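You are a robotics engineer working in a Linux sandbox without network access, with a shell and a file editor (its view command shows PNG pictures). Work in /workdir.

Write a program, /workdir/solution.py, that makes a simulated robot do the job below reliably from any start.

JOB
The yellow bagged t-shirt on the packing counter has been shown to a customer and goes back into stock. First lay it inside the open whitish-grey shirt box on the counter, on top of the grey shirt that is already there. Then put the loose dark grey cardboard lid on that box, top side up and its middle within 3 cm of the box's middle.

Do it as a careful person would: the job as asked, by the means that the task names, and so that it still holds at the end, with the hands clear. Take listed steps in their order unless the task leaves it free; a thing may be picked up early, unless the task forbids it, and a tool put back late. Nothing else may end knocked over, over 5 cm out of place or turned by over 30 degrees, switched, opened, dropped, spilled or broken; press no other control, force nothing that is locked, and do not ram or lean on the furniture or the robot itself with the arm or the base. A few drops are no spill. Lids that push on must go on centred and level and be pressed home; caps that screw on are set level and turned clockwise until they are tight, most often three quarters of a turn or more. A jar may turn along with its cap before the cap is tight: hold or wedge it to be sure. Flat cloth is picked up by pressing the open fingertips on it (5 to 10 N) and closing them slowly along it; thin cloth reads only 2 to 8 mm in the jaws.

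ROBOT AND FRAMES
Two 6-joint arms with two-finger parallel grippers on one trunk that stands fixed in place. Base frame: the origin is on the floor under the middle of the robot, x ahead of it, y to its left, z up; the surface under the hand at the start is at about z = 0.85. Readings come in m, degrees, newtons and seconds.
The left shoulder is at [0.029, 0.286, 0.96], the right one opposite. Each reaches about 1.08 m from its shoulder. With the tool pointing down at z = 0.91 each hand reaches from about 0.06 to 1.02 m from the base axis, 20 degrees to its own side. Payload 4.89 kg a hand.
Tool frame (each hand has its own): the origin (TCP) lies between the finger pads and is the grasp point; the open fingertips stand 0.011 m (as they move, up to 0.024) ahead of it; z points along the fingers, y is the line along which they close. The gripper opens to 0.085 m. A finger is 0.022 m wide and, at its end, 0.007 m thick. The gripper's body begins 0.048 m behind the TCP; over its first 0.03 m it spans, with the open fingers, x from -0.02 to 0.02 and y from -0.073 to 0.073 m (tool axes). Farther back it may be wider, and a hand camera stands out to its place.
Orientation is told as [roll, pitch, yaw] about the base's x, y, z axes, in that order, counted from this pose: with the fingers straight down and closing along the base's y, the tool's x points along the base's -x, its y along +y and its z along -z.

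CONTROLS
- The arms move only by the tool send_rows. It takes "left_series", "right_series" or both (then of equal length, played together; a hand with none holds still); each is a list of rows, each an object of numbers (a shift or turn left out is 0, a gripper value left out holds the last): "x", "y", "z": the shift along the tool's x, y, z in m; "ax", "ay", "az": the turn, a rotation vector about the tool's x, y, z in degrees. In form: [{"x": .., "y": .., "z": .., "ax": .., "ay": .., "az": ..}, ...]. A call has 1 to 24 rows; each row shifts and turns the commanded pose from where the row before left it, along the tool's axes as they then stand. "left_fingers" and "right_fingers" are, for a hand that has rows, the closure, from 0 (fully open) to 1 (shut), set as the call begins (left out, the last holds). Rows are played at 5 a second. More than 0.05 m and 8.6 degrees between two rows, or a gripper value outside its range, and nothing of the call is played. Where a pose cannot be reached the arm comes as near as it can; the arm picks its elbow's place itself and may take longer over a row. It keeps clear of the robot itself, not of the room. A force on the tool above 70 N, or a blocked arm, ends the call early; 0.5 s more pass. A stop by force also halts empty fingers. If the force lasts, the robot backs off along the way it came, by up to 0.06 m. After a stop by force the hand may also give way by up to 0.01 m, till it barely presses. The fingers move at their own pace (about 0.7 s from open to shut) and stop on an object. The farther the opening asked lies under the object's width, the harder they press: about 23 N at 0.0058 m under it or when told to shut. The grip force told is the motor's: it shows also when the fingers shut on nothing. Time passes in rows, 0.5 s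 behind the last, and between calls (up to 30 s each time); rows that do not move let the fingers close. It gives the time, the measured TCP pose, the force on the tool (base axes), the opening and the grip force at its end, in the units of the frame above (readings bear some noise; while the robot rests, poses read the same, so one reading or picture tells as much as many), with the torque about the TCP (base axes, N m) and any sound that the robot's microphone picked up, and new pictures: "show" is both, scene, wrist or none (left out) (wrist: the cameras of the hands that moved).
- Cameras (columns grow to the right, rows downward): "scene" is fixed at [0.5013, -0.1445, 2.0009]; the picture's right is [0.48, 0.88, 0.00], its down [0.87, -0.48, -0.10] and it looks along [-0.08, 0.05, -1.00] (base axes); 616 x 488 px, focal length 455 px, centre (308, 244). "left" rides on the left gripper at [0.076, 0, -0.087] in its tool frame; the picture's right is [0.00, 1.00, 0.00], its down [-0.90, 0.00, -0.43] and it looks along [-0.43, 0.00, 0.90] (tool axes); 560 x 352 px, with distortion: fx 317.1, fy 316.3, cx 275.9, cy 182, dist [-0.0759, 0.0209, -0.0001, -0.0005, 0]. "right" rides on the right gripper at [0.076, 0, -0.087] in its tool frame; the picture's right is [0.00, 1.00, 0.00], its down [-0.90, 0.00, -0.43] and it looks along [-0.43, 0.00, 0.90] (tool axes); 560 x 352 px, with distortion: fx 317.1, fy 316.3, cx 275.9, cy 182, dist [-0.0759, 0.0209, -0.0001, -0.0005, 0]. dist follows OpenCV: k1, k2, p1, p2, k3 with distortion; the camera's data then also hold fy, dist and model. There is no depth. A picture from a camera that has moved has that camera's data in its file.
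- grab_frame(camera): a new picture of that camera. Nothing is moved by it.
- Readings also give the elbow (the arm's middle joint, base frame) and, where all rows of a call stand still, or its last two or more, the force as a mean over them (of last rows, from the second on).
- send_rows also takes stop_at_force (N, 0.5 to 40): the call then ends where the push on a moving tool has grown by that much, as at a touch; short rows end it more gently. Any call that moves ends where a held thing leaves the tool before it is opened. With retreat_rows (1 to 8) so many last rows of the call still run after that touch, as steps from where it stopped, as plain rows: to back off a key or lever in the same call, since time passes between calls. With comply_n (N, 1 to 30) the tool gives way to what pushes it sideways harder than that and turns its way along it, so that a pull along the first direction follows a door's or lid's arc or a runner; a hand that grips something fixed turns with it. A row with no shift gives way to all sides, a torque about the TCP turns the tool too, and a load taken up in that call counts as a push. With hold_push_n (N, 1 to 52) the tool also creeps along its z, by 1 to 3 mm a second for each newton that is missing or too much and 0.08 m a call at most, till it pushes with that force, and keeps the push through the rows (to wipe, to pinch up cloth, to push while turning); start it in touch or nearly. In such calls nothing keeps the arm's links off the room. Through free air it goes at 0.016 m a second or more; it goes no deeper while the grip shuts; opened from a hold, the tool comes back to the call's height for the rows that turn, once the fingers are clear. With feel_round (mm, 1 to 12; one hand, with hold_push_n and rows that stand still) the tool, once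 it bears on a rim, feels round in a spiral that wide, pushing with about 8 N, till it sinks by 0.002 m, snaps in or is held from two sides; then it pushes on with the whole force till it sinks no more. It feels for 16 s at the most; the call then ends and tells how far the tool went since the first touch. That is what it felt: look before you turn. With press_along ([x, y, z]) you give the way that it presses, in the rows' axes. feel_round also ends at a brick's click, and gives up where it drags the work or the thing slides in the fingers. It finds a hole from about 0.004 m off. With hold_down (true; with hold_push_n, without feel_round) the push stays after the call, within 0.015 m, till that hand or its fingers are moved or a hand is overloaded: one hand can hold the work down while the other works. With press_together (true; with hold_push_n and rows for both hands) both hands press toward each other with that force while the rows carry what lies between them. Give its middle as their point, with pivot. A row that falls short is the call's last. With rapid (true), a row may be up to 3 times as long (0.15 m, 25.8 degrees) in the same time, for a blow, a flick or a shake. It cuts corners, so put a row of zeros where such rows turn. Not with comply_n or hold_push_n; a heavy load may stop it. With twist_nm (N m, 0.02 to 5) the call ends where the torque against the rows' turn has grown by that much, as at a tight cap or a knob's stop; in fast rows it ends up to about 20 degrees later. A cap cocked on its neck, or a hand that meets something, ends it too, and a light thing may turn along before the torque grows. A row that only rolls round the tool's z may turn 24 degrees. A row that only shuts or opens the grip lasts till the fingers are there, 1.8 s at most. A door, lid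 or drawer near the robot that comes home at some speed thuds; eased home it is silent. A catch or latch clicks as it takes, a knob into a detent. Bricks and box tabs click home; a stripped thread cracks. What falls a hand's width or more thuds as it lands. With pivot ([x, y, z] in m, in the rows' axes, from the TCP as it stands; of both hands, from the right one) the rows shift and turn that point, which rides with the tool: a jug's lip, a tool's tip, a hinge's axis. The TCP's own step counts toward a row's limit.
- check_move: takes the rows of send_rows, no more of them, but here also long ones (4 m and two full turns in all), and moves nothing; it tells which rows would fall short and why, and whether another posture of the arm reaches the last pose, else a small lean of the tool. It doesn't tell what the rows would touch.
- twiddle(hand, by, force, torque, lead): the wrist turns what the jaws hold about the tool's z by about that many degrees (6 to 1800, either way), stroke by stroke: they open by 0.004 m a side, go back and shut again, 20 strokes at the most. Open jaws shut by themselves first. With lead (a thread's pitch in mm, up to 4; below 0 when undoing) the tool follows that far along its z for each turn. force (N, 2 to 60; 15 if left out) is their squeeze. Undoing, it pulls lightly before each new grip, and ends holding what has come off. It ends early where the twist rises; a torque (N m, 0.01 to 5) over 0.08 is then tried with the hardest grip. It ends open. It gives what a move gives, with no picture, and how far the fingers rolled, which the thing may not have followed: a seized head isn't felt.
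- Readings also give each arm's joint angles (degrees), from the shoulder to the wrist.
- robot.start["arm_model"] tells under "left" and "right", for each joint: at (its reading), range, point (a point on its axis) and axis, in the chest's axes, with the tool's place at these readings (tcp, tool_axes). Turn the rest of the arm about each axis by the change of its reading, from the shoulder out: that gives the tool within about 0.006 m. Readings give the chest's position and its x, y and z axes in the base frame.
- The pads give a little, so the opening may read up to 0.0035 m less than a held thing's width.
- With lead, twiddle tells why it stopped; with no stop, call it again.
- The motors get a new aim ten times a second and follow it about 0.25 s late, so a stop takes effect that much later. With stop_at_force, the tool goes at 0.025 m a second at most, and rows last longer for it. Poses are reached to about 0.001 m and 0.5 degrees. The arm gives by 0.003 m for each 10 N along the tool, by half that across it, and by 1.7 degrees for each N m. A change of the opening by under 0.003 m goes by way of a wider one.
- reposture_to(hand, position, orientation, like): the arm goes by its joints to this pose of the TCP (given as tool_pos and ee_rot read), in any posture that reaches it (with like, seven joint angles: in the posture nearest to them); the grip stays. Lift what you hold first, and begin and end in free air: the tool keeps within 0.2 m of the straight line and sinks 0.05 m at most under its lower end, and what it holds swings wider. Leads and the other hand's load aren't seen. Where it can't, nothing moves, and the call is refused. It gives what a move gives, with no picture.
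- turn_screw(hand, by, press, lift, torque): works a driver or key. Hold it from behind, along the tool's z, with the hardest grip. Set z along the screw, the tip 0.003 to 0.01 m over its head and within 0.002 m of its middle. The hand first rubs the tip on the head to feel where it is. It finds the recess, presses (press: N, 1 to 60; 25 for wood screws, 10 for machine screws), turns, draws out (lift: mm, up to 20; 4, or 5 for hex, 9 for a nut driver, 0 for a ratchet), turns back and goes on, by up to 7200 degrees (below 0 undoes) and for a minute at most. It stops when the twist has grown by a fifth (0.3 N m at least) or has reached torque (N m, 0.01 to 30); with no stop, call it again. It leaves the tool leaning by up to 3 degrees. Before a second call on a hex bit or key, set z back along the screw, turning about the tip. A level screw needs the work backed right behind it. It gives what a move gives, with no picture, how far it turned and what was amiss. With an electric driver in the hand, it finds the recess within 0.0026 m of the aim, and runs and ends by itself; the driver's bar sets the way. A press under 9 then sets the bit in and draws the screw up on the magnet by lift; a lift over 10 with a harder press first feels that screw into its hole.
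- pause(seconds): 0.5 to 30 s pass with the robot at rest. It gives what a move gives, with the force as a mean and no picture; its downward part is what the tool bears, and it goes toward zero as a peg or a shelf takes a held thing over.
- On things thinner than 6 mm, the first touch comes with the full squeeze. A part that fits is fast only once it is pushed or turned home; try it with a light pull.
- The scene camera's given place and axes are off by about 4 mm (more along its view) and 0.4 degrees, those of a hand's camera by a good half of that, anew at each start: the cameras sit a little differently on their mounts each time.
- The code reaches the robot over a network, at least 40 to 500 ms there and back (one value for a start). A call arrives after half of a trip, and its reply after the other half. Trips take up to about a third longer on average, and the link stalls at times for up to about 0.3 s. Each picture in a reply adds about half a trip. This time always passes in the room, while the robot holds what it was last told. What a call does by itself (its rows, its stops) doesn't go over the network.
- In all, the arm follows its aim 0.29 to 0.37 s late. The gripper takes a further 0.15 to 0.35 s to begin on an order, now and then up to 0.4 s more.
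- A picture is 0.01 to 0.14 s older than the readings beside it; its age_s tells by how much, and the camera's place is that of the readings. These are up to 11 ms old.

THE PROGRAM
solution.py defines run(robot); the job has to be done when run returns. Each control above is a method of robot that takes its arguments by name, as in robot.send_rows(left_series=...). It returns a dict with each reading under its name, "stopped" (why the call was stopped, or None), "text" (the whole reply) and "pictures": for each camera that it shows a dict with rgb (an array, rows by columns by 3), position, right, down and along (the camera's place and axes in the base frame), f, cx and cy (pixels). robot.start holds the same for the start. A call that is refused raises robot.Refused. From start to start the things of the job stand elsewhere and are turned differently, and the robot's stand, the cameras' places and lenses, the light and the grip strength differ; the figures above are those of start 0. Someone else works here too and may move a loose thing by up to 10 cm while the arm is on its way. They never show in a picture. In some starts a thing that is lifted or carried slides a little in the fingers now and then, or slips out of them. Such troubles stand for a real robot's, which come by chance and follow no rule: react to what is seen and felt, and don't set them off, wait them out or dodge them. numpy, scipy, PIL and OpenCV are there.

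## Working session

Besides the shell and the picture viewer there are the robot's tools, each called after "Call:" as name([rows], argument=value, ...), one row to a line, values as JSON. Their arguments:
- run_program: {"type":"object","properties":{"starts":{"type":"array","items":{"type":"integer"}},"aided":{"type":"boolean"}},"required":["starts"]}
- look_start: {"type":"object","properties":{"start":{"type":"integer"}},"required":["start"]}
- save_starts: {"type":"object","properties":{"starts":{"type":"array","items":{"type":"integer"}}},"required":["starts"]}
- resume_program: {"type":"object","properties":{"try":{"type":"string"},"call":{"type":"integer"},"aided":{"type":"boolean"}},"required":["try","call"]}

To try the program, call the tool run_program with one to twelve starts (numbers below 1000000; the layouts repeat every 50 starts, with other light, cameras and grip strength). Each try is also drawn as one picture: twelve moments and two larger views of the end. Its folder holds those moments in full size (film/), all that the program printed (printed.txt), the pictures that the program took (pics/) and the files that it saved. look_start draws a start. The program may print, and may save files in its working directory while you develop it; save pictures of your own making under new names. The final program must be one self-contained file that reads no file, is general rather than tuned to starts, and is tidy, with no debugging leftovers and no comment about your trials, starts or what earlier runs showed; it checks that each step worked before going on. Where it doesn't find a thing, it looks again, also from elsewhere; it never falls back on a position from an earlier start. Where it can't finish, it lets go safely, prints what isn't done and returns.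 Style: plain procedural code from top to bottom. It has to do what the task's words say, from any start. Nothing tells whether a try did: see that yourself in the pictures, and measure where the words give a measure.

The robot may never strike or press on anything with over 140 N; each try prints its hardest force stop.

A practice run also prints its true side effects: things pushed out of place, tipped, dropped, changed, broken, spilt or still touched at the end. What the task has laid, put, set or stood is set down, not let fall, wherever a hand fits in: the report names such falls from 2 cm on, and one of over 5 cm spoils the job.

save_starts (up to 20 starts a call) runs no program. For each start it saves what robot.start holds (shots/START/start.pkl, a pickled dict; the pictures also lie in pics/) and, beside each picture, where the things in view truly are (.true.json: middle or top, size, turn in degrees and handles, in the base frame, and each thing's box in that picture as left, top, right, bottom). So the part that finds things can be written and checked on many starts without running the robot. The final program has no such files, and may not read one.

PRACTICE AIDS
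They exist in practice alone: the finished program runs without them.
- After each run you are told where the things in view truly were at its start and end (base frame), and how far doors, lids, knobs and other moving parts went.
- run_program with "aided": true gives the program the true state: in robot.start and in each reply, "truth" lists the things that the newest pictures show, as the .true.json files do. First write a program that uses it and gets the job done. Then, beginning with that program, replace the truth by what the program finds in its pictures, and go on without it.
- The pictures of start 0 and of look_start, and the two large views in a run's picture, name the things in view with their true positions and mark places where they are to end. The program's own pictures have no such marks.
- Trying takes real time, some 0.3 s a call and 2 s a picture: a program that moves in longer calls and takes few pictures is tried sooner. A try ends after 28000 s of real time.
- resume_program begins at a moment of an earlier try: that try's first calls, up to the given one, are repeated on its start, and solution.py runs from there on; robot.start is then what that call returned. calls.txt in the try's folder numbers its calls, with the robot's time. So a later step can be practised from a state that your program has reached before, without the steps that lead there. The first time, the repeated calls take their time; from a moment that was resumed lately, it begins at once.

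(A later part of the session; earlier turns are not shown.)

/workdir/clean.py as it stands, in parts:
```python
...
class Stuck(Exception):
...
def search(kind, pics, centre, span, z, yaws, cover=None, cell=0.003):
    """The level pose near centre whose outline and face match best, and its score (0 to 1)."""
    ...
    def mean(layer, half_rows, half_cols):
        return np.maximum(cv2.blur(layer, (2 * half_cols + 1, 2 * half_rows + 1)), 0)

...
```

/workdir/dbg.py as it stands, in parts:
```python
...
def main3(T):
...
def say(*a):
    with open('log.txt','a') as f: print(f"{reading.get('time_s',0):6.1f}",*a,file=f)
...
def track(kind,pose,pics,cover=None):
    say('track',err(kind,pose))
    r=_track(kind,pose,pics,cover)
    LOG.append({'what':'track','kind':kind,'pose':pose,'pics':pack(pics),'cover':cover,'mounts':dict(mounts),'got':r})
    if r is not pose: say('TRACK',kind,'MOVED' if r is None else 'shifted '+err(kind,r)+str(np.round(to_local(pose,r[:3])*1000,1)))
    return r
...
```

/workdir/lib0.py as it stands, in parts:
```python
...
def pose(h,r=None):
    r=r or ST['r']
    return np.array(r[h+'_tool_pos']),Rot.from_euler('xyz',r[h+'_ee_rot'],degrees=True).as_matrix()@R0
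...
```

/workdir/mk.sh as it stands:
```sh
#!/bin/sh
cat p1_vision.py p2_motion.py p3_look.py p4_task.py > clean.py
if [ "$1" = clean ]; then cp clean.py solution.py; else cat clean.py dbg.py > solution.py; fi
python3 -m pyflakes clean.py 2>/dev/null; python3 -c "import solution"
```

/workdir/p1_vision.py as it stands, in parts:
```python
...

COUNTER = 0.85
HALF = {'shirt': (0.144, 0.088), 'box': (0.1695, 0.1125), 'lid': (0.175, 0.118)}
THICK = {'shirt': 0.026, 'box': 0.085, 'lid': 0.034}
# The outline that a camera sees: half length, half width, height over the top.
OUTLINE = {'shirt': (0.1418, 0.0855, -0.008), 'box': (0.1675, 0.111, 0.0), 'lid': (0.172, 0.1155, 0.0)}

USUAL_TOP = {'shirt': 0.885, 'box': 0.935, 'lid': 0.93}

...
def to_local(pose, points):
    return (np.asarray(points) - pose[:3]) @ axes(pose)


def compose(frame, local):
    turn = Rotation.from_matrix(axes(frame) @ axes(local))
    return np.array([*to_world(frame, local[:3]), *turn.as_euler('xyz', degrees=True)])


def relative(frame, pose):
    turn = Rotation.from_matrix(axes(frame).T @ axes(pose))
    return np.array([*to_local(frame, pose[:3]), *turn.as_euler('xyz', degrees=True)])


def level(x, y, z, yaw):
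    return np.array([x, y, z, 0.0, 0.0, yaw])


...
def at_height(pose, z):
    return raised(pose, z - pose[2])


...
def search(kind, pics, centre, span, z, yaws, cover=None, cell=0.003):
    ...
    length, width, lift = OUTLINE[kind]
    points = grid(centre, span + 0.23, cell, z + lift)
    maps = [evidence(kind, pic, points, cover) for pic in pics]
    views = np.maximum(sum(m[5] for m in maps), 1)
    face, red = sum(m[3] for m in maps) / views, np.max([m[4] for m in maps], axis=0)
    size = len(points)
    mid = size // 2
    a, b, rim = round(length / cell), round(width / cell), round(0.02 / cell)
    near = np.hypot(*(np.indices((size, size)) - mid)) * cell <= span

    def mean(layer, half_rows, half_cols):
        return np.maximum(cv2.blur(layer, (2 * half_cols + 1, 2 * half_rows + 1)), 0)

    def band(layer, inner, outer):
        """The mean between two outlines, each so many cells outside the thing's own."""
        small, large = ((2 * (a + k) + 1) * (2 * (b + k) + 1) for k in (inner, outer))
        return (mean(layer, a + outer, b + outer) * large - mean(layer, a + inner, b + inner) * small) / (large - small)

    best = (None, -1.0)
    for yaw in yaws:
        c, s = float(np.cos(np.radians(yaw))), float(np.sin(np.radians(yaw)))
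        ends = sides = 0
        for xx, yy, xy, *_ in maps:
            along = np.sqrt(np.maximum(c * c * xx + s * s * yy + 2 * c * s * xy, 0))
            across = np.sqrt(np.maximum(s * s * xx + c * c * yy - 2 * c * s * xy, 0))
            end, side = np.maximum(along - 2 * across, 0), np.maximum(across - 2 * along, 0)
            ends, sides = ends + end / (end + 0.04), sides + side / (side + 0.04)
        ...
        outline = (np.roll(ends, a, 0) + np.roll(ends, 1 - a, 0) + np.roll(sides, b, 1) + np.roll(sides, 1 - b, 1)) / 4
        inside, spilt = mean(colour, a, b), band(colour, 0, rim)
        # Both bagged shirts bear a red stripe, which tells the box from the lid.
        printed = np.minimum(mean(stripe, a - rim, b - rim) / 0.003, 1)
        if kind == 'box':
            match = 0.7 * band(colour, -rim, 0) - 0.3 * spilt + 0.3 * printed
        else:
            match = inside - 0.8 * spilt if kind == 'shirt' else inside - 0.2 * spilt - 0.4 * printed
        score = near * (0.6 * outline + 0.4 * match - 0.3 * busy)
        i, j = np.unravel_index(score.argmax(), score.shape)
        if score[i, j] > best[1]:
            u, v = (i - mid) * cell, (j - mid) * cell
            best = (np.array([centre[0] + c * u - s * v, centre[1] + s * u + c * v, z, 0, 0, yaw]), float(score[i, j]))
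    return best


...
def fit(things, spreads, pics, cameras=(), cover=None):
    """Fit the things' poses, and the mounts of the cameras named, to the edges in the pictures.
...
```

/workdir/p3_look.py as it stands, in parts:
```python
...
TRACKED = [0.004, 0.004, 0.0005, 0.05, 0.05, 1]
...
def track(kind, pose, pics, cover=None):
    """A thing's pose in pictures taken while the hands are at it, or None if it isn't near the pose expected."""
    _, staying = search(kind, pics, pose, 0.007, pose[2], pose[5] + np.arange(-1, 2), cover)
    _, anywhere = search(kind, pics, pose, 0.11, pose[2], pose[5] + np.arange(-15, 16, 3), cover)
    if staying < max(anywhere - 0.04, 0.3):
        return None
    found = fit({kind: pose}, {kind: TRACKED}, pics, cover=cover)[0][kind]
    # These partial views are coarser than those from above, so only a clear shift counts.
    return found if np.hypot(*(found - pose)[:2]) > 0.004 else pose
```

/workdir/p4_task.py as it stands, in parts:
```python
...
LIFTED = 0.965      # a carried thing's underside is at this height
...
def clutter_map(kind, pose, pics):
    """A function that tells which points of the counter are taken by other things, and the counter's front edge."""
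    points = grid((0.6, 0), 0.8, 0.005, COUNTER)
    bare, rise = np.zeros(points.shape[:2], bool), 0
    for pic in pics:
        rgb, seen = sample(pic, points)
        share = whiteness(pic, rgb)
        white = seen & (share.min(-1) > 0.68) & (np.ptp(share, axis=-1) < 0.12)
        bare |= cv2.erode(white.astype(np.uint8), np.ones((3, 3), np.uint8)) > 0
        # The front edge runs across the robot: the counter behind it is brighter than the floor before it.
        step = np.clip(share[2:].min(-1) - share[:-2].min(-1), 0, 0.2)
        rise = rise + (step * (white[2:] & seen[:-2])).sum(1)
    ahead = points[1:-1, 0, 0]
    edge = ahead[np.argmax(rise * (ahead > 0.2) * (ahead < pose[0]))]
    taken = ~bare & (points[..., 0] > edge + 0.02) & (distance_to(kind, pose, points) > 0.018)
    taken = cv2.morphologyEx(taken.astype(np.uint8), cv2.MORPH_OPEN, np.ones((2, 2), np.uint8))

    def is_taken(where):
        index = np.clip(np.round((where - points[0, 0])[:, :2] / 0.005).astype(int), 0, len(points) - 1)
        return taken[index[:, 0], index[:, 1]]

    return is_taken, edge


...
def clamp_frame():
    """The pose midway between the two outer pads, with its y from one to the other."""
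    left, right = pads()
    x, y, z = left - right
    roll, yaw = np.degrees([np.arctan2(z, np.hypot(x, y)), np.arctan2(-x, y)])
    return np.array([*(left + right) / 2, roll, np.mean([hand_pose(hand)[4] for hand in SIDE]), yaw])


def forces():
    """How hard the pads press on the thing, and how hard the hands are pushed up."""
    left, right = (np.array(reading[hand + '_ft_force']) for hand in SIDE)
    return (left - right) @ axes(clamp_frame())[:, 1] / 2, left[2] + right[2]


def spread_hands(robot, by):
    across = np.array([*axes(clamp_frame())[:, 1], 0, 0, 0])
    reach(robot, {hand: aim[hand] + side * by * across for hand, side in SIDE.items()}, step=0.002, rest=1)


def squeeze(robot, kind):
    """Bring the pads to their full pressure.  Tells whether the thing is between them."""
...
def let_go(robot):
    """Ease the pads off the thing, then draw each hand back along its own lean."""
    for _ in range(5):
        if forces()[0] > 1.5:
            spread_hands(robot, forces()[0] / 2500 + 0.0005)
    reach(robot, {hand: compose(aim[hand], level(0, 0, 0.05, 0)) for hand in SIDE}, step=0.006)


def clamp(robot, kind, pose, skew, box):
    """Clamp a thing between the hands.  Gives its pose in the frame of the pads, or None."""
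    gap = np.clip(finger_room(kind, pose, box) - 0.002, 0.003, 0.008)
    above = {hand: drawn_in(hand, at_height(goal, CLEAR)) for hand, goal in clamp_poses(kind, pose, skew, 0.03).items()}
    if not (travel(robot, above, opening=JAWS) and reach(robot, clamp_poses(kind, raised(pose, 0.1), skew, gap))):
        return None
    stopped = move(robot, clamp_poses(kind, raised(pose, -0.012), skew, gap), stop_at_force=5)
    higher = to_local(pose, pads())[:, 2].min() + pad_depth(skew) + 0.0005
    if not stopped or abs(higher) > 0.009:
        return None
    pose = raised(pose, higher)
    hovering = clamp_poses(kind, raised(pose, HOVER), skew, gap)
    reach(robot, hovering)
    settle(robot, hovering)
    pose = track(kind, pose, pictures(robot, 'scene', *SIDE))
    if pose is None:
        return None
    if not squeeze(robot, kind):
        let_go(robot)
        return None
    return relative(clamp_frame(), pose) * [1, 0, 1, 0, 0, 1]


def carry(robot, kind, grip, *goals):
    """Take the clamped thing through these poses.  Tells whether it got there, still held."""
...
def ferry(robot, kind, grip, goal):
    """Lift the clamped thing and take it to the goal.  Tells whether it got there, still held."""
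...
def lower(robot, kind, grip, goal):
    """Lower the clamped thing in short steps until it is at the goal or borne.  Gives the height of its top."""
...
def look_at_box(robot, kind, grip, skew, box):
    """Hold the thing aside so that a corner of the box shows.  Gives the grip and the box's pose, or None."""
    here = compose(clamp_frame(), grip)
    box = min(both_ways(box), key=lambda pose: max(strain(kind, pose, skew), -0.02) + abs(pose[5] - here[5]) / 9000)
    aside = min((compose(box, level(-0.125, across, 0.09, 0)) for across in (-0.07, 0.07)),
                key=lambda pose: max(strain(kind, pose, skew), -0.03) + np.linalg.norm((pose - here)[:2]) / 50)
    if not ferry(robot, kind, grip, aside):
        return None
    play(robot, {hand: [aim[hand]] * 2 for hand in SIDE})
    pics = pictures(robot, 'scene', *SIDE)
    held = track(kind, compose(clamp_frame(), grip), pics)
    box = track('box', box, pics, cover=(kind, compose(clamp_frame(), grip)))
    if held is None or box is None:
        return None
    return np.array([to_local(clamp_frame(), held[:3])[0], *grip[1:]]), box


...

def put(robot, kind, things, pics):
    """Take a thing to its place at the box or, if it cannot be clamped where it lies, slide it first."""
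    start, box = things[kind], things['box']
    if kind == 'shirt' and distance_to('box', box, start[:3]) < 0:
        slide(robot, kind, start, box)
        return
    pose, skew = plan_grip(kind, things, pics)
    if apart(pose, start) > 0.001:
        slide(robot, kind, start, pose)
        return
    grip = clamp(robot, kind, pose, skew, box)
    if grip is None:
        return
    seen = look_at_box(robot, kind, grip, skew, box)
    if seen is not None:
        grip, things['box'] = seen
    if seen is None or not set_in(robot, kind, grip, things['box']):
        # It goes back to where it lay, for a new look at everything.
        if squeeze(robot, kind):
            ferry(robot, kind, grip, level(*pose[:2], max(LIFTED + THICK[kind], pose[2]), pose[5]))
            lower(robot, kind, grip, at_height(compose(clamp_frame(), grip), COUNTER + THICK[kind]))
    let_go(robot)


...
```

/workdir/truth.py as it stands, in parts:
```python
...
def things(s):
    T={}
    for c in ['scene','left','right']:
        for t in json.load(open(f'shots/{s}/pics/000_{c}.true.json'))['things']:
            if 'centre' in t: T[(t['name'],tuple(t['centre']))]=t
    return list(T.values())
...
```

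```bash
cd /workdir; for d in runs/023_*; do echo == $d; sed -n '/FAULT/,$p' $d/log.txt | grep -E "FAULT|SURVEY|TRACK|STOP|plan_grip|slide ->|clamp ->|box -> None|set_in|in_place" | grep -v "force on the tool changed" | sed 's/ F [-0-9].*//' | cut -c1-150 | head -14; done
```

```text
== runs/023_start27
 392.4 FAULT lid aside
 420.9 SURVEY 3 lid[-1.7 -3.7 1.4 | 13.9 -8.4 -1.7 tilt16]
 420.9 in_place -> False
 420.9 plan_grip -> 0.3912 -0.0140 0.9474 13.9 -8.4 12.3 skew 0
 444.6 clamp -> -0.0008 -0.0000 0.0085 -0.0 -0.0 -1.7
 493.3 STOP stopped in row 2 (left hand): the held thing left the tool;  {'left': '0.4806 0.2040 0.9861 -10.8 0.4 18.1', 'right': '0.5352 0.0312 0.985
 502.2 set_in -> False
 522.2 STOP stopped in row 5 (right hand): the held thing left the tool; {'left': '0.3699 0.0744 0.9783 -11.6 0.1 14.2', 'right': '0.4133 -0.1031 0.97
 543.0 SURVEY 3 lid[-2.4 -3.7 1.6 | 14.5 -8.5 -2.1 tilt17]
 543.0 in_place -> False
 543.0 plan_grip -> 0.3875 -0.0212 0.9456 14.5 -8.5 11.9 skew 0
 570.9 clamp -> -0.0011 -0.0000 0.0075 0.0 -0.0 -1.9
 625.2 set_in -> False
 626.6 STOP stopped in row 2 (left hand): the held thing left the tool;  {'left': '0.4738 0.2021 1.0093 -10.4 0.0 18.1', 'right': '0.5286 0.0293 1.009
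== runs/023_start30
 266.3 FAULT shirt aside
 414.8 SURVEY 19 lid[-0.9 1.0 0.1 | 0.0 -0.0 0.3 tilt0] box[-0.4 0.4 -0.5 | -0.1 0.1 -0.1 tilt0] shirt[0.1 -0.8 0.5 | -0.0 0.0 0.4 tilt0]
 414.8 in_place -> False
 450.7 slide -> None
 499.5 SURVEY 7 lid[-0.8 1.0 0.4 | -0.0 -0.0 0.2 tilt0] box[-2.6 -0.3 1.3 | 0.0 0.0 -0.0 tilt0] shirt[3.1 0.3 2.1 | -0.7 11.2 -0.1 tilt11]
 499.5 in_place -> False
 530.5 slide -> None
 581.2 SURVEY 7 lid[-0.8 1.1 0.5 | 0.0 -0.0 0.3 tilt0] box[-0.4 -0.2 -0.2 | -0.0 0.0 -0.1 tilt0] shirt[0.1 0.2 2.3 | -0.0 0.0 0.1 tilt0]
 581.2 in_place -> True
 581.2 plan_grip -> 0.5792 -0.2689 0.9255 0.0 -0.0 0.3 skew 0
 613.5 clamp -> -0.0001 0.0000 0.0075 0.0 0.0 0.4
 642.6 set_in -> True
 664.2 SURVEY 3 lid[-0.7 -0.0 0.4 | 0.0 -0.0 -0.4 tilt0]
 664.2 in_place -> True
== runs/023_start31
 282.6 FAULT lid (0.0, 0.0, 8)
 328.0 SURVEY 3 lid[-0.9 0.7 0.5 | 0.0 0.0 0.2 tilt0]
 328.0 in_place -> False
 328.0 plan_grip -> 0.6500 -0.0375 0.9695 0.0 0.0 11.2 skew 0
 359.3 clamp -> -0.0008 -0.0000 0.0076 0.0 -0.0 -0.4
 403.3 set_in -> True
 431.2 SURVEY 3 lid[-1.1 1.1 1.3 | 0.0 -0.0 0.1 tilt0]
 431.2 in_place -> True
== runs/023_start34
 329.6 FAULT lid (0, 0.016, 0)
 368.6 SURVEY 3 lid[0.6 1.2 2.2 | -7.9 0.1 0.1 tilt9]
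 368.6 in_place -> False
 368.6 plan_grip -> 0.5874 -0.0368 0.9542 -7.9 0.1 7.1 skew 0
 397.1 clamp -> -0.0002 0.0000 0.0079 -0.0 -0.0 -0.0
 426.7 set_in -> True
 451.5 SURVEY 3 lid[-0.2 1.5 2.2 | 0.0 0.0 0.6 tilt0]
 451.5 in_place -> True
== runs/023_start38
 257.1 FAULT lid (0.02, 0, 0)
 297.6 SURVEY 3 lid[-0.4 -0.5 3.0 | 0.8 5.0 0.3 tilt6]
 297.6 in_place -> False
 297.6 plan_grip -> 0.5755 0.0486 0.9550 0.8 5.0 -20.7 skew 0
 320.9 clamp -> -0.0003 -0.0000 0.0076 -0.0 0.0 0.3
 360.0 set_in -> True
 385.6 SURVEY 3 lid[-1.2 -0.2 3.1 | -0.0 -0.0 -0.0 tilt0]
 385.6 in_place -> True
== runs/023_start74
 203.1 FAULT shirt (0.0, 0.02, 10)
 271.2 SURVEY 7 lid[0.1 -0.6 0.2 | -0.1 -0.0 0.4 tilt0] box[-0.2 -0.3 1.6 | 0.1 -0.0 0.3 tilt0] shirt[-0.6 -2.7 4.0 | 13.3 -1.5 -0.6 tilt15]
 271.2 in_place -> False
 299.4 slide -> None
 349.6 SURVEY 7 lid[0.0 -0.4 0.4 | -0.0 -0.0 0.4 tilt0] box[-1.2 -0.3 0.0 | -0.0 -0.0 0.3 tilt0] shirt[-0.2 -0.3 5.4 | -0.0 0.0 0.4 tilt0]
 349.6 in_place -> True
 349.6 plan_grip -> 0.5800 -0.3204 0.9254 -0.0 -0.0 0.4 skew 0
 386.1 clamp -> -0.0002 -0.0000 0.0073 0.0 -0.0 0.3
 422.3 set_in -> True
 446.2 SURVEY 3 lid[-0.7 -0.4 2.4 | -0.0 -0.0 -0.5 tilt0]
 446.2 in_place -> True
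```

```bash
cd /workdir && sed -n '/FAULT/,$p' runs/023_start27/log.txt | grep -v '    \.' | grep -vE "search 0.(007|11)|force on the tool|in_place|let_go|put ->" | sed 's/ half .*//' | cut -c1-160 | sed -n '1,24p;48,75p'
```

```text
 392.4 FAULT lid aside
 410.0   search 0.6 lid[5.6 2.3 -16.0 | 0.0 0.0 -2.0 tilt16] 0.73
 420.9   fit lid[-1.8 -3.5 1.3 | 13.7 -8.3 -1.7 tilt16][29 29 30 30]
 420.9   fit lid[-1.7 -3.7 1.4 | 13.9 -8.4 -1.7 tilt16][28 29 30 30]
 420.9 SURVEY 3 lid[-1.7 -3.7 1.4 | 13.9 -8.4 -1.7 tilt16]
 420.9 plan_grip -> 0.3912 -0.0140 0.9474 13.9 -8.4 12.3 skew 0 F 0.4 0.0
 436.7 track lid[-1.7 -3.7 -0.6 | 13.9 -8.4 -1.7 tilt16]
 436.7   fit lid[-2.1 -3.7 -0.2 | 13.9 -8.4 -1.8 tilt16][26 23 22 29]
 444.6 clamp -> -0.0008 -0.0000 0.0085 -0.0 -0.0 -1.7 F 15.1 0.2
 449.0 track lid[0.6 -0.1 -0.9 | -0.4 0.0 -1.8 tilt1]
 449.0   fit lid[-0.2 0.7 -0.6 | -0.4 0.0 -0.1 tilt1][24 30 23 22]
 449.0 track box[0.8 0.0 1.1 | -0.0 -0.0 0.1 tilt0]
 449.0   fit box[0.6 -0.1 1.0 | -0.0 -0.0 0.2 tilt0][24  6 30 11]
 449.0 look_at_box ->  F 14.9 -0.6
 461.4 lower -> 0.9662432140950954 F 12.8 12.3
 467.4 lower -> 0.9656907666746755 F 13.7 12.8
 473.1 lower -> 0.9655671067260517 F 14.2 10.8
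 479.0 lower -> 0.9658118323192212 F 13.5 7.3
 485.8 lower -> 0.9641989838389752 F 13.4 13.0
 492.1 lower -> 0.9643603889839736 F 13.8 5.7
 493.3 STOP stopped in row 2 (left hand): the held thing left the tool;  {'left': '0.4806 0.2040 0.9861 -10.8 0.4 18.1', 'right': '0.5352 0.0312 0.9857 11.0 -0.
 502.2 lower -> 0.9646938412081324 F 14.0 7.5
 502.2 set_in -> False F 14.0 7.5
 520.3 lower -> 0.9625289747232014 F 14.7 10.5
 634.3 STOP stopped in row 1 (right hand): the held thing left the tool; {'left': '0.3676 0.0659 1.0205 -9.6 0.1 14.1', 'right': '0.4096 -0.1095 1.0204 10.3 0.2
 648.1 lower -> 0.9648761320443804 F 15.4 8.5
 649.8 STOP stopped in row 5 (left hand): the held thing left the tool;  {'left': '0.3674 0.0674 0.9809 -10.3 -0.1 13.8', 'right': '0.4094 -0.1100 0.9800 10.2 0
 659.1   search 0.6 lid[-174.3 255.2 -1.0 | 0.0 0.0 -10.0 tilt23] 0.64
 673.4   fit lid[-231.8 253.8 -38.9 | -3.0 -3.5 -8.3 tilt23][26 30  9 13]
 673.4   fit lid[-230.1 250.7 -45.9 | -0.0 0.0 -10.0 tilt23][21 30  6 14]
 695.6   search 0.6 lid[-174.3 255.2 -1.0 | 0.0 0.0 -10.0 tilt23] 0.66
 710.7   fit lid[-231.6 253.2 -39.5 | -3.3 -3.2 -8.1 tilt23][24 30  6 12]
 710.7   fit lid[-230.0 251.9 -46.1 | 0.0 -0.0 -10.2 tilt23][17 30  6 13]
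 732.7   search 0.6 lid[-174.3 255.2 -1.0 | 0.0 0.0 -10.0 tilt23] 0.64
 747.4   fit lid[-231.5 254.3 -37.8 | -3.5 -3.6 -8.0 tilt23][23 30 10 12]
 747.4   fit lid[-230.1 251.6 -45.8 | 0.0 0.0 -10.1 tilt23][17 30  5 16]
 747.4 SURVEY 17 lid[-230.1 251.6 -45.8 | 0.0 0.0 -10.1 tilt23]
 756.3   search 0.6 lid[-174.3 255.2 -1.0 | 0.0 0.0 -10.0 tilt23] 0.65
 770.4   fit lid[-231.4 253.7 -38.9 | -3.0 -3.2 -8.3 tilt23][25 30  8 12]
 770.4   search 0.6 box[12.2 -2.5 0.5 | 0.0 0.0 -1.0 tilt0] 0.69
 783.8   fit lid[-229.8 251.5 -45.4 | 0.0 -0.0 -10.1 tilt23][23 30  7 14] box[0.1 -0.5 1.0 | 0.0 -0.0 0.2 tilt0][29 24 30 25]
 783.8   fit lid[-229.9 251.4 -45.4 | 0.0 -0.0 -10.1 tilt23][23 30  7 15] box[0.1 -0.5 1.0 | 0.0 -0.0 0.2 tilt0][29 24 30 25]
 783.8 SURVEY 5 lid[-229.9 251.4 -45.4 | 0.0 -0.0 -10.1 tilt23] box[0.1 -0.5 1.0 | 0.0 -0.0 0.2 tilt0]
 783.8 plan_grip -> -0.0620 0.1687 0.8856 0.0 -0.0 -0.1 skew 0 F 0.1 -1.7
 822.1 slide -> None F -0.1 -0.6
 828.8   search 0.6 lid[-174.3 255.2 -1.0 | 0.0 0.0 -10.0 tilt23] 0.64
 843.4   fit lid[-231.7 253.2 -39.4 | -3.6 -3.0 -8.1 tilt23][26 30  8 11]
 843.4   fit lid[-230.2 251.8 -45.7 | 0.0 0.0 -10.1 tilt23][19 30  6 15]
 843.4 SURVEY 3 lid[-230.2 251.8 -45.7 | 0.0 0.0 -10.1 tilt23]
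 850.8   search 0.6 lid[-174.3 255.2 -1.0 | 0.0 0.0 -10.0 tilt23] 0.64
 865.4   fit lid[-232.3 254.5 -38.0 | -3.4 -4.1 -8.1 tilt23][25 30  6 12]
 865.4   search 0.6 box[12.2 -2.5 0.5 | 0.0 0.0 -1.0 tilt0] 0.69
```

View /workdir/runs/023_start27/film.png

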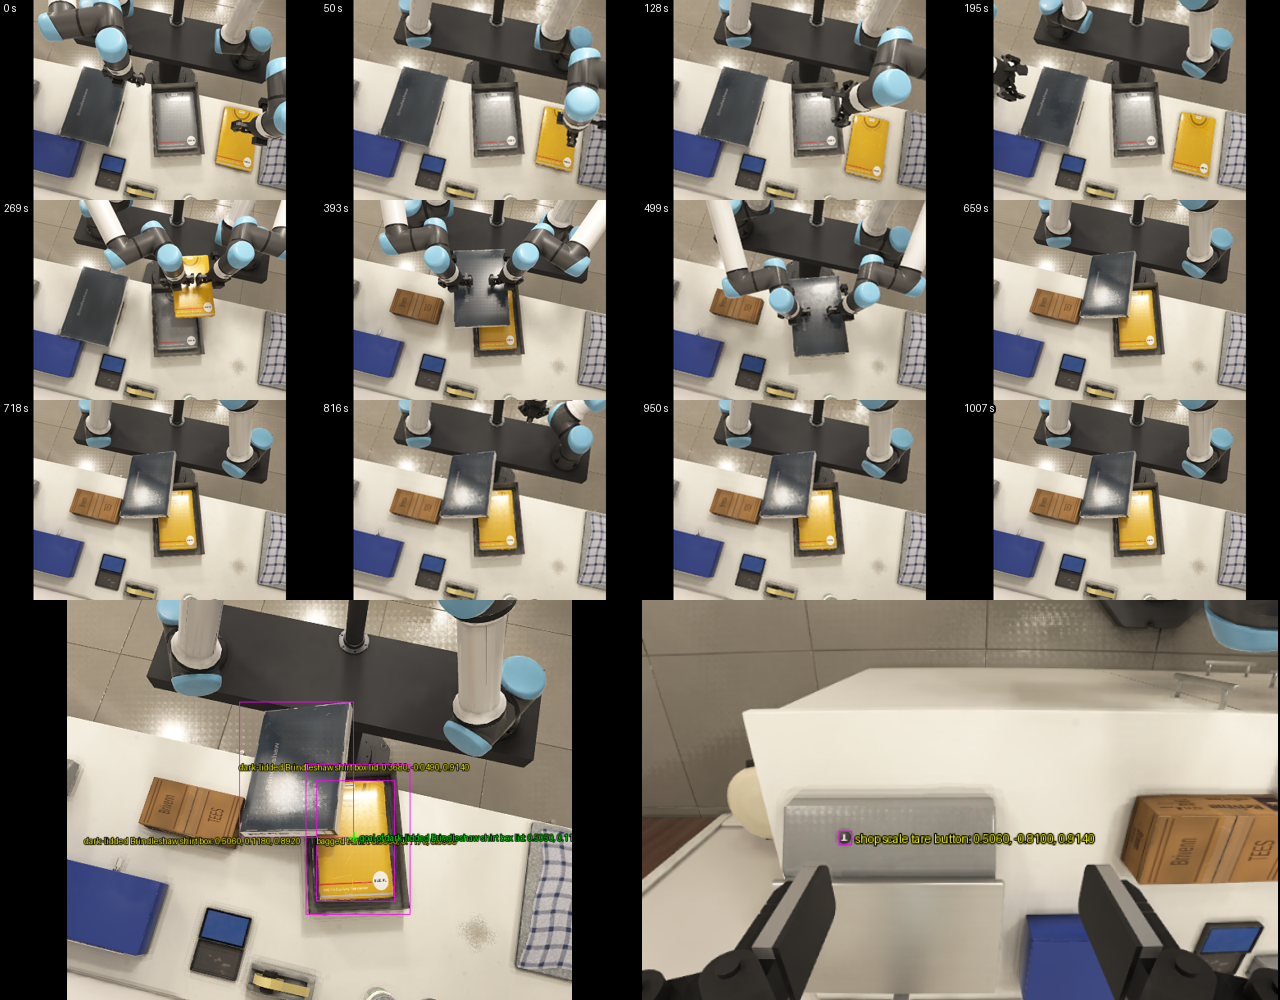

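```bash
cd /workdir && cat > /tmp/a.py <<'E'
import re,glob,numpy as np
S={}
for f in glob.glob('/workdir/runs/02[0-3]*/log.txt'):
    L=open(f).read().split('\n')
    for i,l in enumerate(L):
        m=re.search(r' track (\w+)\[(.*?) tilt',l)
        if m and i+3<len(L):
            n=re.search(r'  fit (\w+)\[(.*?) tilt',L[i+3])
            if n and n[1]==m[1]:
                a=np.array(m[2].replace('|','').split(),float);b=np.array(n[2].replace('|','').split(),float)
                held=any('look_at_box' in x for x in L[i:i+12]) and not any('clamp ->' in x for x in L[i:i+6])
                if abs(a[0])<6 and '021_start24' not in f: S.setdefault((m[1],held),[]).append([*a[[0,1,5]],*b[[0,1,5]],b[5]-a[5]])
np.set_printoptions(precision=2,suppress=True)
for k,v in S.items(): v=np.array(v);print(k,len(v),'rms',np.sqrt((v**2).mean(0)),'max',np.abs(v).max(0))
E
python3 /tmp/a.py
```

```text
('shirt', False) 50 rms [1.07 0.9  0.35 1.32 0.96 0.47 0.24] max [3.1 2.7 1.3 3.4 2.9 1.9 0.8]
('shirt', True) 34 rms [1.1  0.27 0.5  1.48 0.92 0.44 0.41] max [1.9 0.8 1.3 3.4 2.  1.  1. ]
('box', True) 72 rms [0.67 0.62 0.25 1.6  0.72 0.32 0.18] max [1.4 1.6 0.6 4.1 1.8 0.7 0.5]
('lid', False) 38 rms [1.13 1.17 0.52 1.15 1.43 0.51 0.19] max [2.5 3.7 2.1 2.7 4.4 2.1 0.5]
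('lid', True) 38 rms [1.12 0.33 0.72 1.32 1.13 0.48 0.63] max [2.8 0.6 2.6 3.1 2.2 1.5 2.1]
```

```bash
cd /workdir && python3 - <<'E'
s=open('p3_look.py').read()
a=s.index("    found = fit({kind: pose}, {kind: TRACKED}")
s=s[:a]+'''    change = fit({kind: pose}, {kind: TRACKED}, pics, cover=cover)[0][kind] - pose
    # These partial views are coarser than those from above, so only a clear shift or turn counts.
    shifted, turned = np.hypot(*change[:2]) > 0.005, abs(change[5]) > 0.8
    return pose + change * [shifted, shifted, 0, 0, 0, turned]
'''
open('p3_look.py','w').write(s)

s=open('p1_vision.py').read()
s=s.replace("""    near = np.hypot(*(np.indices((size, size)) - mid)) * cell <= span
""","""    u, v = (np.indices((size, size)) - mid) * cell
    near = np.hypot(u, v) <= span
""")
s=s.replace("""        score = near * (0.6 * outline + 0.4 * match - 0.3 * busy)
        i, j = np.unravel_index(score.argmax(), score.shape)
        if score[i, j] > best[1]:
            u, v = (i - mid) * cell, (j - mid) * cell
            best = (np.array([centre[0] + c * u - s * v, centre[1] + s * u + c * v, z, 0, 0, yaw]), float(score[i, j]))
""","""        x, y = centre[0] + c * u - s * v, centre[1] + s * u + c * v
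        score = np.where(near & (x > NEAREST), 0.6 * outline + 0.4 * match - 0.3 * busy, -1)
        peak = np.unravel_index(score.argmax(), score.shape)
        if score[peak] > best[1]:
            best = (level(x[peak], y[peak], z, yaw), float(score[peak]))
""").replace("best = (None, -1.0)","best = (None, -np.inf)")
s=s.replace("COUNTER = 0.85\n","COUNTER = 0.85\nNEAREST = 0.25      # what lies nearer than this is the robot itself or the floor\n")
s=s.replace("""OUTLINE = {'shirt': (0.1418, 0.0855, -0.008), 'box': (0.1675, 0.111, 0.0), 'lid': (0.172, 0.1155, 0.0)}

USUAL""","""OUTLINE = {'shirt': (0.1418, 0.0855, -0.008), 'box': (0.1675, 0.111, 0.0), 'lid': (0.172, 0.1155, 0.0)}
USUAL""")
open('p1_vision.py','w').write(s)

s=open('p4_task.py').read()
s=s.replace("(ahead > 0.2)","(ahead > NEAREST)")
s=s.replace('''def forces():''','''def grip_on(pose):
    """A clamped thing's pose in the frame of the pads, between which it is centred and level."""
    return relative(clamp_frame(), pose) * [1, 0, 1, 0, 0, 1]


def forces():''')
s=s.replace("    return relative(clamp_frame(), pose) * [1, 0, 1, 0, 0, 1]\n\n\ndef carry","    return grip_on(pose)\n\n\ndef carry")
s=s.replace("    return np.array([to_local(clamp_frame(), held[:3])[0], *grip[1:]]), box","    return grip_on(held), box")
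s=s.replace('''    if seen is None or not set_in(robot, kind, grip, things['box']):
        # It goes back to where it lay, for a new look at everything.
        if squeeze(robot, kind):
            ferry(robot, kind, grip, level(*pose[:2], max(LIFTED + THICK[kind], pose[2]), pose[5]))
            lower(robot, kind, grip, at_height(compose(clamp_frame(), grip), COUNTER + THICK[kind]))
    let_go(robot)
''','''    if seen is None or not set_in(robot, kind, grip, things['box']):
        # It is set down for a new look at everything: a lid that catches on the box, else where it lay.
        set_down(robot, kind, grip, things['box'] if seen and kind == 'lid' else pose)
    let_go(robot)
''')
s=s.replace('''def put(robot''','''def set_down(robot, kind, grip, place):
    """If the thing is still clamped, take it over this place and lower it until it is borne."""
    if squeeze(robot, kind):
        ferry(robot, kind, grip, level(*place[:2], max(LIFTED + THICK[kind], place[2]), place[5]))
        lower(robot, kind, grip, at_height(compose(clamp_frame(), grip), COUNTER + THICK[kind]))


def put(robot''')
open('p4_task.py','w').write(s)
s=open('dbg.py').read()
s=s.replace("if r is not pose:","if r is None or not np.allclose(r,pose):")
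open('dbg.py','w').write(s)
E
cat > fault.py <<'E'

# ---- fault injection (dev only)
FAULTS = {(0.52,0.423):('lid','aside'),(0.636,0.346):('lid','way'),(0.562,0.341):('shirt','way'),(0.563,0.241):('shirt','boxmoved'),
          (0.564,0.373):('lid','boxmoved')}
FS = {}
_set_in = set_in
def set_in(robot, kind, grip, box):
    if FS.get('f') == (kind, 'aside'):
        say('FAULT', FS.pop('f'))
        spread_hands(robot, 0.012)
        return carry(robot, kind, grip, compose(clamp_frame(), grip))
    return _set_in(robot, kind, grip, box)
_look = look_at_box
def look_at_box(robot, kind, grip, skew, box):
    if FS.get('f') == (kind, 'way'):
        say('FAULT', FS.pop('f'))
        here = compose(clamp_frame(), grip)
        ferry(robot, kind, grip, level(*(0.65 * here + 0.35 * box)[:2], LIFTED + THICK[kind], here[5]))
        spread_hands(robot, 0.012)
    if FS.get('f') == (kind, 'boxmoved'):
        say('FAULT', FS.pop('f'))
        box = box + ([0.03, 0.02, 0, 0, 0, 0] if kind == 'shirt' else [-0.015, 0.0, 0, 0, 0, 0])
    return _look(robot, kind, grip, skew, box)
_run2 = run
def run(robot):
    c = main3(robot.start['truth'])['shirt']['centre']
    for k, f in FAULTS.items():
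        if np.hypot(k[0] - c[0], k[1] - c[1]) < 0.002: FS['f'] = f
    _run2(robot)
E
./mk.sh; cat fault.py >> solution.py
```

```text
(no output)
```

Call:
run_program(starts=[27,30,74,34,38], aided=true)

```text
start 27: the program ran to its end; ended at 525 s after 206 calls; force stops 0; side effects: none; picture: runs/024_start27/film.png
truly, at the start (base frame, m): bagged t-shirt middle [0.52, 0.423, 0.863], turned 90.0 degrees; dark-lidded Brindleshaw shirt box top [0.505, 0.117, 0.853], turned 106.0 degrees; dark-lidded Brindleshaw shirt box lid middle [0.53, -0.27, 0.908], turned 90.0 degrees; dark-lidded Brindleshaw shirt box middle [0.505, 0.117, 0.892], turned 106.0 degrees; black-marked Brivenn t-shirt carton middle [0.53, -0.27, 0.886], turned 90.0 degrees; bagged t-shirt middle [0.505, 0.117, 0.867], turned 106.0 degrees; water bottle middle [0.85, 0.25, 0.956], turned -90.0 degrees; tumbler middle [0.85, 0.37, 0.896], turned -90.0 degrees; pen pot middle [0.86, 0.51, 0.899], turned -90.0 degrees
truly, at the end (base frame, m): dark-lidded Brindleshaw shirt box lid middle [0.504, 0.117, 0.92], turned 107.0 degrees; shop scale tare button middle [0.506, -0.81, 0.914], slid to -0.0 (shut 0.0, open 0.002)
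truly, parts that move: cash box key turns from 0 (shut) to 90 (open) degrees: 0 at the start, 0 to 0 on the way, 0 at the end; cash box lid turns from 0 (shut) to 105 (open) degrees: -0 at the start, -0 to -0 on the way, -0 at the end; top packing counter drawer slides from 0 (shut) to 488 (open) mm: 0 at the start, 0 to 0 on the way, 0 at the end; shop scale tare button slides from 0 (shut) to 2 (open) mm: -0 at the start, -0 to -0 on the way, -0 at the end
Done: the shirt is in the box and the lid is on.

start 30: the program ran to its end; ended at 770 s after 313 calls; force stops 0; side effects: dark-lidded Brindleshaw shirt box lid was let fall 3 cm into its place; picture: runs/024_start30/film.png
truly, at the start (base frame, m): bagged t-shirt middle [0.636, 0.346, 0.863], turned -100.0 degrees; dark-lidded Brindleshaw shirt box top [0.641, 0.045, 0.853], turned -96.0 degrees; dark-lidded Brindleshaw shirt box lid middle [0.58, -0.27, 0.908], turned 90.0 degrees; dark-lidded Brindleshaw shirt box middle [0.641, 0.045, 0.892], turned -96.0 degrees; bagged t-shirt middle [0.641, 0.045, 0.867], turned -96.0 degrees; black-marked Brivenn t-shirt carton middle [0.58, -0.27, 0.886], turned 90.0 degrees; lid middle [0.9, 0.25, 1.06], turned -90.0 degrees; water bottle middle [0.9, 0.25, 0.956], turned -90.0 degrees
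truly, at the end (base frame, m): bagged t-shirt middle [0.64, 0.046, 0.893], turned -96.0 degrees; dark-lidded Brindleshaw shirt box lid middle [0.6, -0.187, 0.946], turned 90.0 degrees; dark-lidded Brindleshaw shirt box middle [0.641, 0.045, 0.892], turned -96.0 degrees; shop scale tare button middle [0.556, -0.81, 0.914], slid to -0.0 (shut 0.0, open 0.002)
truly, parts that move: cash box key turns from 0 (shut) to 90 (open) degrees: 0 at the start, 0 to 0 on the way, 0 at the end; cash box lid turns from 0 (shut) to 105 (open) degrees: -0 at the start, -0 to -0 on the way, -0 at the end; top packing counter drawer slides from 0 (shut) to 488 (open) mm: 0 at the start, 0 to 0 on the way, 0 at the end; shop scale tare button slides from 0 (shut) to 2 (open) mm: -0 at the start, -0 to -0 on the way, -0 at the end
Not done: the shirt is in the box, but the lid is not known to be on (the lid could not be seated).

start 74: the program ran to its end; ended at 670 s after 245 calls; force stops 0; side effects: none; picture: runs/024_start74/film.png
truly, at the start (base frame, m): bagged t-shirt middle [0.562, 0.341, 0.863], turned -89.0 degrees; dark-lidded Brindleshaw shirt box top [0.582, 0.017, 0.853], turned 82.0 degrees; dark-lidded Brindleshaw shirt box lid middle [0.58, -0.32, 0.908], turned 90.0 degrees; dark-lidded Brindleshaw shirt box middle [0.582, 0.017, 0.892], turned 82.0 degrees; black-marked Brivenn t-shirt carton middle [0.58, -0.32, 0.886], turned 90.0 degrees; bagged t-shirt middle [0.582, 0.017, 0.867], turned 82.0 degrees; lid middle [0.9, 0.2, 1.06], turned -90.0 degrees; cash box key middle [0.756, -0.459, 0.886], turned to 0.0 degrees (shut 0.0, open 90.0); ink pad middle [0.86, -0.167, 0.858], turned -90.0 degrees; water bottle middle [0.9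, 0.2, 0.956], turned -90.0 degrees
truly, at the end (base frame, m): dark-lidded Brindleshaw shirt box lid middle [0.581, 0.017, 0.92], turned 83.0 degrees; dark-lidded Brindleshaw shirt box middle [0.582, 0.017, 0.892], turned 82.0 degrees
truly, parts that move: cash box key turns from 0 (shut) to 90 (open) degrees: 0 at the start, 0 to 0 on the way, 0 at the end; cash box lid turns from 0 (shut) to 105 (open) degrees: -0 at the start, -0 to -0 on the way, -0 at the end; top packing counter drawer slides from 0 (shut) to 488 (open) mm: 0 at the start, 0 to 0 on the way, 0 at the end
Done: the shirt is in the box and the lid is on.

start 34: the program ran to its end; ended at 561 s after 239 calls; force stops 0; side effects: none; picture: runs/024_start34/film.png
truly, at the start (base frame, m): bagged t-shirt middle [0.563, 0.241, 0.863], turned 76.0 degrees; dark-lidded Brindleshaw shirt box top [0.591, -0.056, 0.853], turned 97.0 degrees; dark-lidded Brindleshaw shirt box lid middle [0.63, -0.37, 0.908], turned 90.0 degrees; dark-lidded Brindleshaw shirt box middle [0.591, -0.056, 0.892], turned 97.0 degrees; black-marked Brivenn t-shirt carton middle [0.63, -0.37, 0.886], turned 90.0 degrees; bagged t-shirt middle [0.591, -0.056, 0.867], turned 97.0 degrees
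truly, at the end (base frame, m): dark-lidded Brindleshaw shirt box lid middle [0.59, -0.055, 0.92], turned 97.0 degrees; dark-lidded Brindleshaw shirt box middle [0.591, -0.055, 0.892], turned 97.0 degrees
truly, parts that move: cash box key turns from 0 (shut) to 90 (open) degrees: 0 at the start, 0 to 0 on the way, 0 at the end; cash box lid turns from 0 (shut) to 105 (open) degrees: -0 at the start, -0 to -0 on the way, -0 at the end; top packing counter drawer slides from 0 (shut) to 488 (open) mm: 0 at the start, 0 to 0 on the way, 0 at the end
Done: the shirt is in the box and the lid is on.

start 38: the program ran to its end; ended at 472 s after 201 calls; force stops 0; side effects: none; picture: runs/024_start38/film.png
truly, at the start (base frame, m): bagged t-shirt middle [0.564, 0.373, 0.863], turned 94.0 degrees; dark-lidded Brindleshaw shirt box top [0.558, 0.057, 0.853], turned 69.0 degrees; dark-lidded Brindleshaw shirt box lid middle [0.53, -0.32, 0.908], turned 90.0 degrees; dark-lidded Brindleshaw shirt box middle [0.558, 0.057, 0.892], turned 69.0 degrees; black-marked Brivenn t-shirt carton middle [0.53, -0.32, 0.886], turned 90.0 degrees; lid middle [0.85, 0.2, 1.06], turned -90.0 degrees; bagged t-shirt middle [0.558, 0.057, 0.867], turned 69.0 degrees; ink pad middle [0.743, -0.22, 0.858], turned -90.0 degrees; water bottle middle [0.85, 0.2, 0.956], turned -90.0 degrees; tumbler middle [0.85, 0.32, 0.896], turned -90.0 degrees; cash box key middle [0.706, -0.459, 0.886], turned to 0.0 degrees (shut 0.0, open 90.0); tape dispenser middle [0.86, -0.02, 0.886], turned -90.0 degrees; pen pot middle [0.86, 0.46, 0.899], turned -90.0 degrees
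truly, at the end (base frame, m): dark-lidded Brindleshaw shirt box lid middle [0.557, 0.058, 0.92], turned 69.0 degrees; dark-lidded Brindleshaw shirt box middle [0.558, 0.057, 0.892], turned 69.0 degrees; shop scale tare button middle [0.506, -0.86, 0.914], slid to -0.0 (shut 0.0, open 0.002); handkerchief middle [0.529, 0.682, 0.863]; tabletop ironing board middle [0.53, 0.68, 0.856], turned 90.0 degrees
truly, parts that move: cash box key turns from 0 (shut) to 90 (open) degrees: 0 at the start, 0 to 0 on the way, 0 at the end; cash box lid turns from 0 (shut) to 105 (open) degrees: -0 at the start, -0 to -0 on the way, -0 at the end; top packing counter drawer slides from 0 (shut) to 488 (open) mm: 0 at the start, 0 to 0 on the way, 0 at the end; shop scale tare button slides from 0 (shut) to 2 (open) mm: -0 at the start, -0 to -0 on the way, -0 at the end
Done: the shirt is in the box and the lid is on.
```

```bash
cd /workdir; for d in runs/024_*; do echo == $d; sed -n '/FAULT/,$p' $d/log.txt | grep -E "FAULT|SURVEY|TRACK|STOP|plan_grip|slide ->|clamp -> None|box -> None|set_in" | grep -v "force on the tool changed" | sed 's/ F [-0-9].*//' | cut -c1-150 | head -12; done
```

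```text
== runs/024_start27
 418.6 FAULT ('lid', 'aside')
 447.1 SURVEY 3 lid[-2.1 -4.2 0.7 | 14.6 -9.0 -1.9 tilt16]
 447.1 plan_grip -> 0.3932 -0.0166 0.9467 14.6 -9.0 14.1 skew 0
 474.4 TRACK lid shifted lid[0.9 0.0 -1.0 | -0.2 -0.1 0.2 tilt1][0. 0. 0.]
 495.4 set_in -> True
 518.7 SURVEY 3 lid[0.4 0.2 2.3 | -0.0 0.0 -0.2 tilt0]
== runs/024_start30
 228.3 FAULT ('lid', 'way')
 239.0 look_at_box -> None
 262.1 SURVEY 3 lid[-0.8 3.3 -0.3 | -0.0 -0.0 0.1 tilt3]
 262.1 plan_grip -> 0.6002 -0.1557 0.9627 -0.0 -0.0 0.1 skew 0
 289.4 clamp -> None
 310.1 SURVEY 3 lid[-0.9 2.9 -0.0 | 0.0 -0.0 0.0 tilt3]
 310.1 plan_grip -> 0.6001 -0.1581 0.9630 0.0 -0.0 0.0 skew 0
 336.4 clamp -> None
 357.9 SURVEY 3 lid[-1.3 2.6 1.8 | 0.0 0.0 0.0 tilt3]
 357.9 plan_grip -> 0.5997 -0.1624 0.9648 0.0 0.0 0.0 skew 0
 386.3 clamp -> None
 406.6 SURVEY 3 lid[-1.3 2.3 0.6 | 0.0 -0.0 -0.1 tilt3]
== runs/024_start34
 194.7 FAULT ('shirt', 'boxmoved')
 206.5 TRACK box MOVED
 206.5 look_at_box -> None
 325.7 SURVEY 7 lid[1.4 0.4 -0.7 | -0.0 -0.0 0.2 tilt0] box[-0.4 0.9 -0.7 | 0.0 0.0 0.4 tilt0] shirt[0.7 1.3 -0.6 | 0.0 0.0 -0.0 tilt0]
 325.7 plan_grip -> 0.6220 0.2901 0.8754 0.0 0.0 -12.0 skew 0
 410.1 set_in -> True
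 461.1 SURVEY 7 lid[1.4 0.5 -1.1 | -0.0 0.0 0.2 tilt0] box[0.3 1.0 1.2 | 0.1 -0.1 0.2 tilt0] shirt[0.5 0.9 6.2 | 0.0 0.0 0.3 tilt0]
 461.1 plan_grip -> 0.6314 -0.3695 0.9239 -0.0 0.0 0.2 skew 0
 529.0 set_in -> True
 553.1 SURVEY 3 lid[-0.3 0.7 2.3 | 0.0 0.0 -0.0 tilt0]
== runs/024_start38
 254.0 FAULT ('lid', 'boxmoved')
 264.3 TRACK box MOVED
 264.3 look_at_box -> None
 334.9 SURVEY 3 lid[0.1 -0.4 3.9 | 0.0 0.0 -0.4 tilt0]
 375.7 SURVEY 5 lid[0.1 -0.1 3.7 | 0.0 0.0 -0.4 tilt0] box[-0.2 0.1 1.4 | -0.0 0.0 0.2 tilt0]
 375.7 plan_grip -> 0.5311 -0.3211 0.9287 0.0 0.0 -0.4 skew 0
 441.0 set_in -> True
 465.0 SURVEY 3 lid[-0.2 -0.5 2.9 | -0.0 -0.0 -0.2 tilt0]
== runs/024_start74
 107.9 FAULT ('shirt', 'way')
 122.3 look_at_box -> None
 178.6 SURVEY 7 lid[0.1 -0.6 0.3 | -0.0 -0.0 0.4 tilt0] box[-1.1 -0.6 -0.2 | -0.0 0.0 0.3 tilt0] shirt[-0.1 0.3 -0.2 | -0.0 0.0 0.3 tilt0]
 178.6 plan_grip -> 0.5629 0.3063 0.8758 -0.0 0.0 -0.7 skew 0
 206.4 slide -> None
 264.5 SURVEY 7 lid[0.1 -0.9 0.3 | -0.0 -0.0 0.3 tilt0] box[-1.2 -0.6 -0.0 | 0.0 0.0 0.3 tilt0] shirt[-0.4 -0.0 0.1 | -0.0 0.0 -0.1 tilt0]
 264.5 plan_grip -> 0.5636 0.3060 0.8761 -0.0 0.0 -1.1 skew 0
 292.5 clamp -> None
 352.0 SURVEY 7 lid[0.1 -0.8 0.2 | -0.0 -0.0 0.4 tilt0] box[-1.3 -0.7 -0.1 | -0.0 0.0 0.3 tilt0] shirt[-0.0 0.5 -0.4 | 0.0 0.0 -0.2 tilt0]
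 352.0 plan_grip -> 0.6390 0.3035 0.8756 0.0 0.0 -1.2 skew 0
 385.0 slide -> None
 441.4 SURVEY 7 lid[0.1 -0.5 0.2 | -0.1 -0.0 0.4 tilt0] box[-1.1 -0.5 -0.1 | 0.0 -0.0 0.3 tilt0] shirt[-0.3 -0.0 -0.2 | -0.0 0.0 -0.4 tilt0]
```

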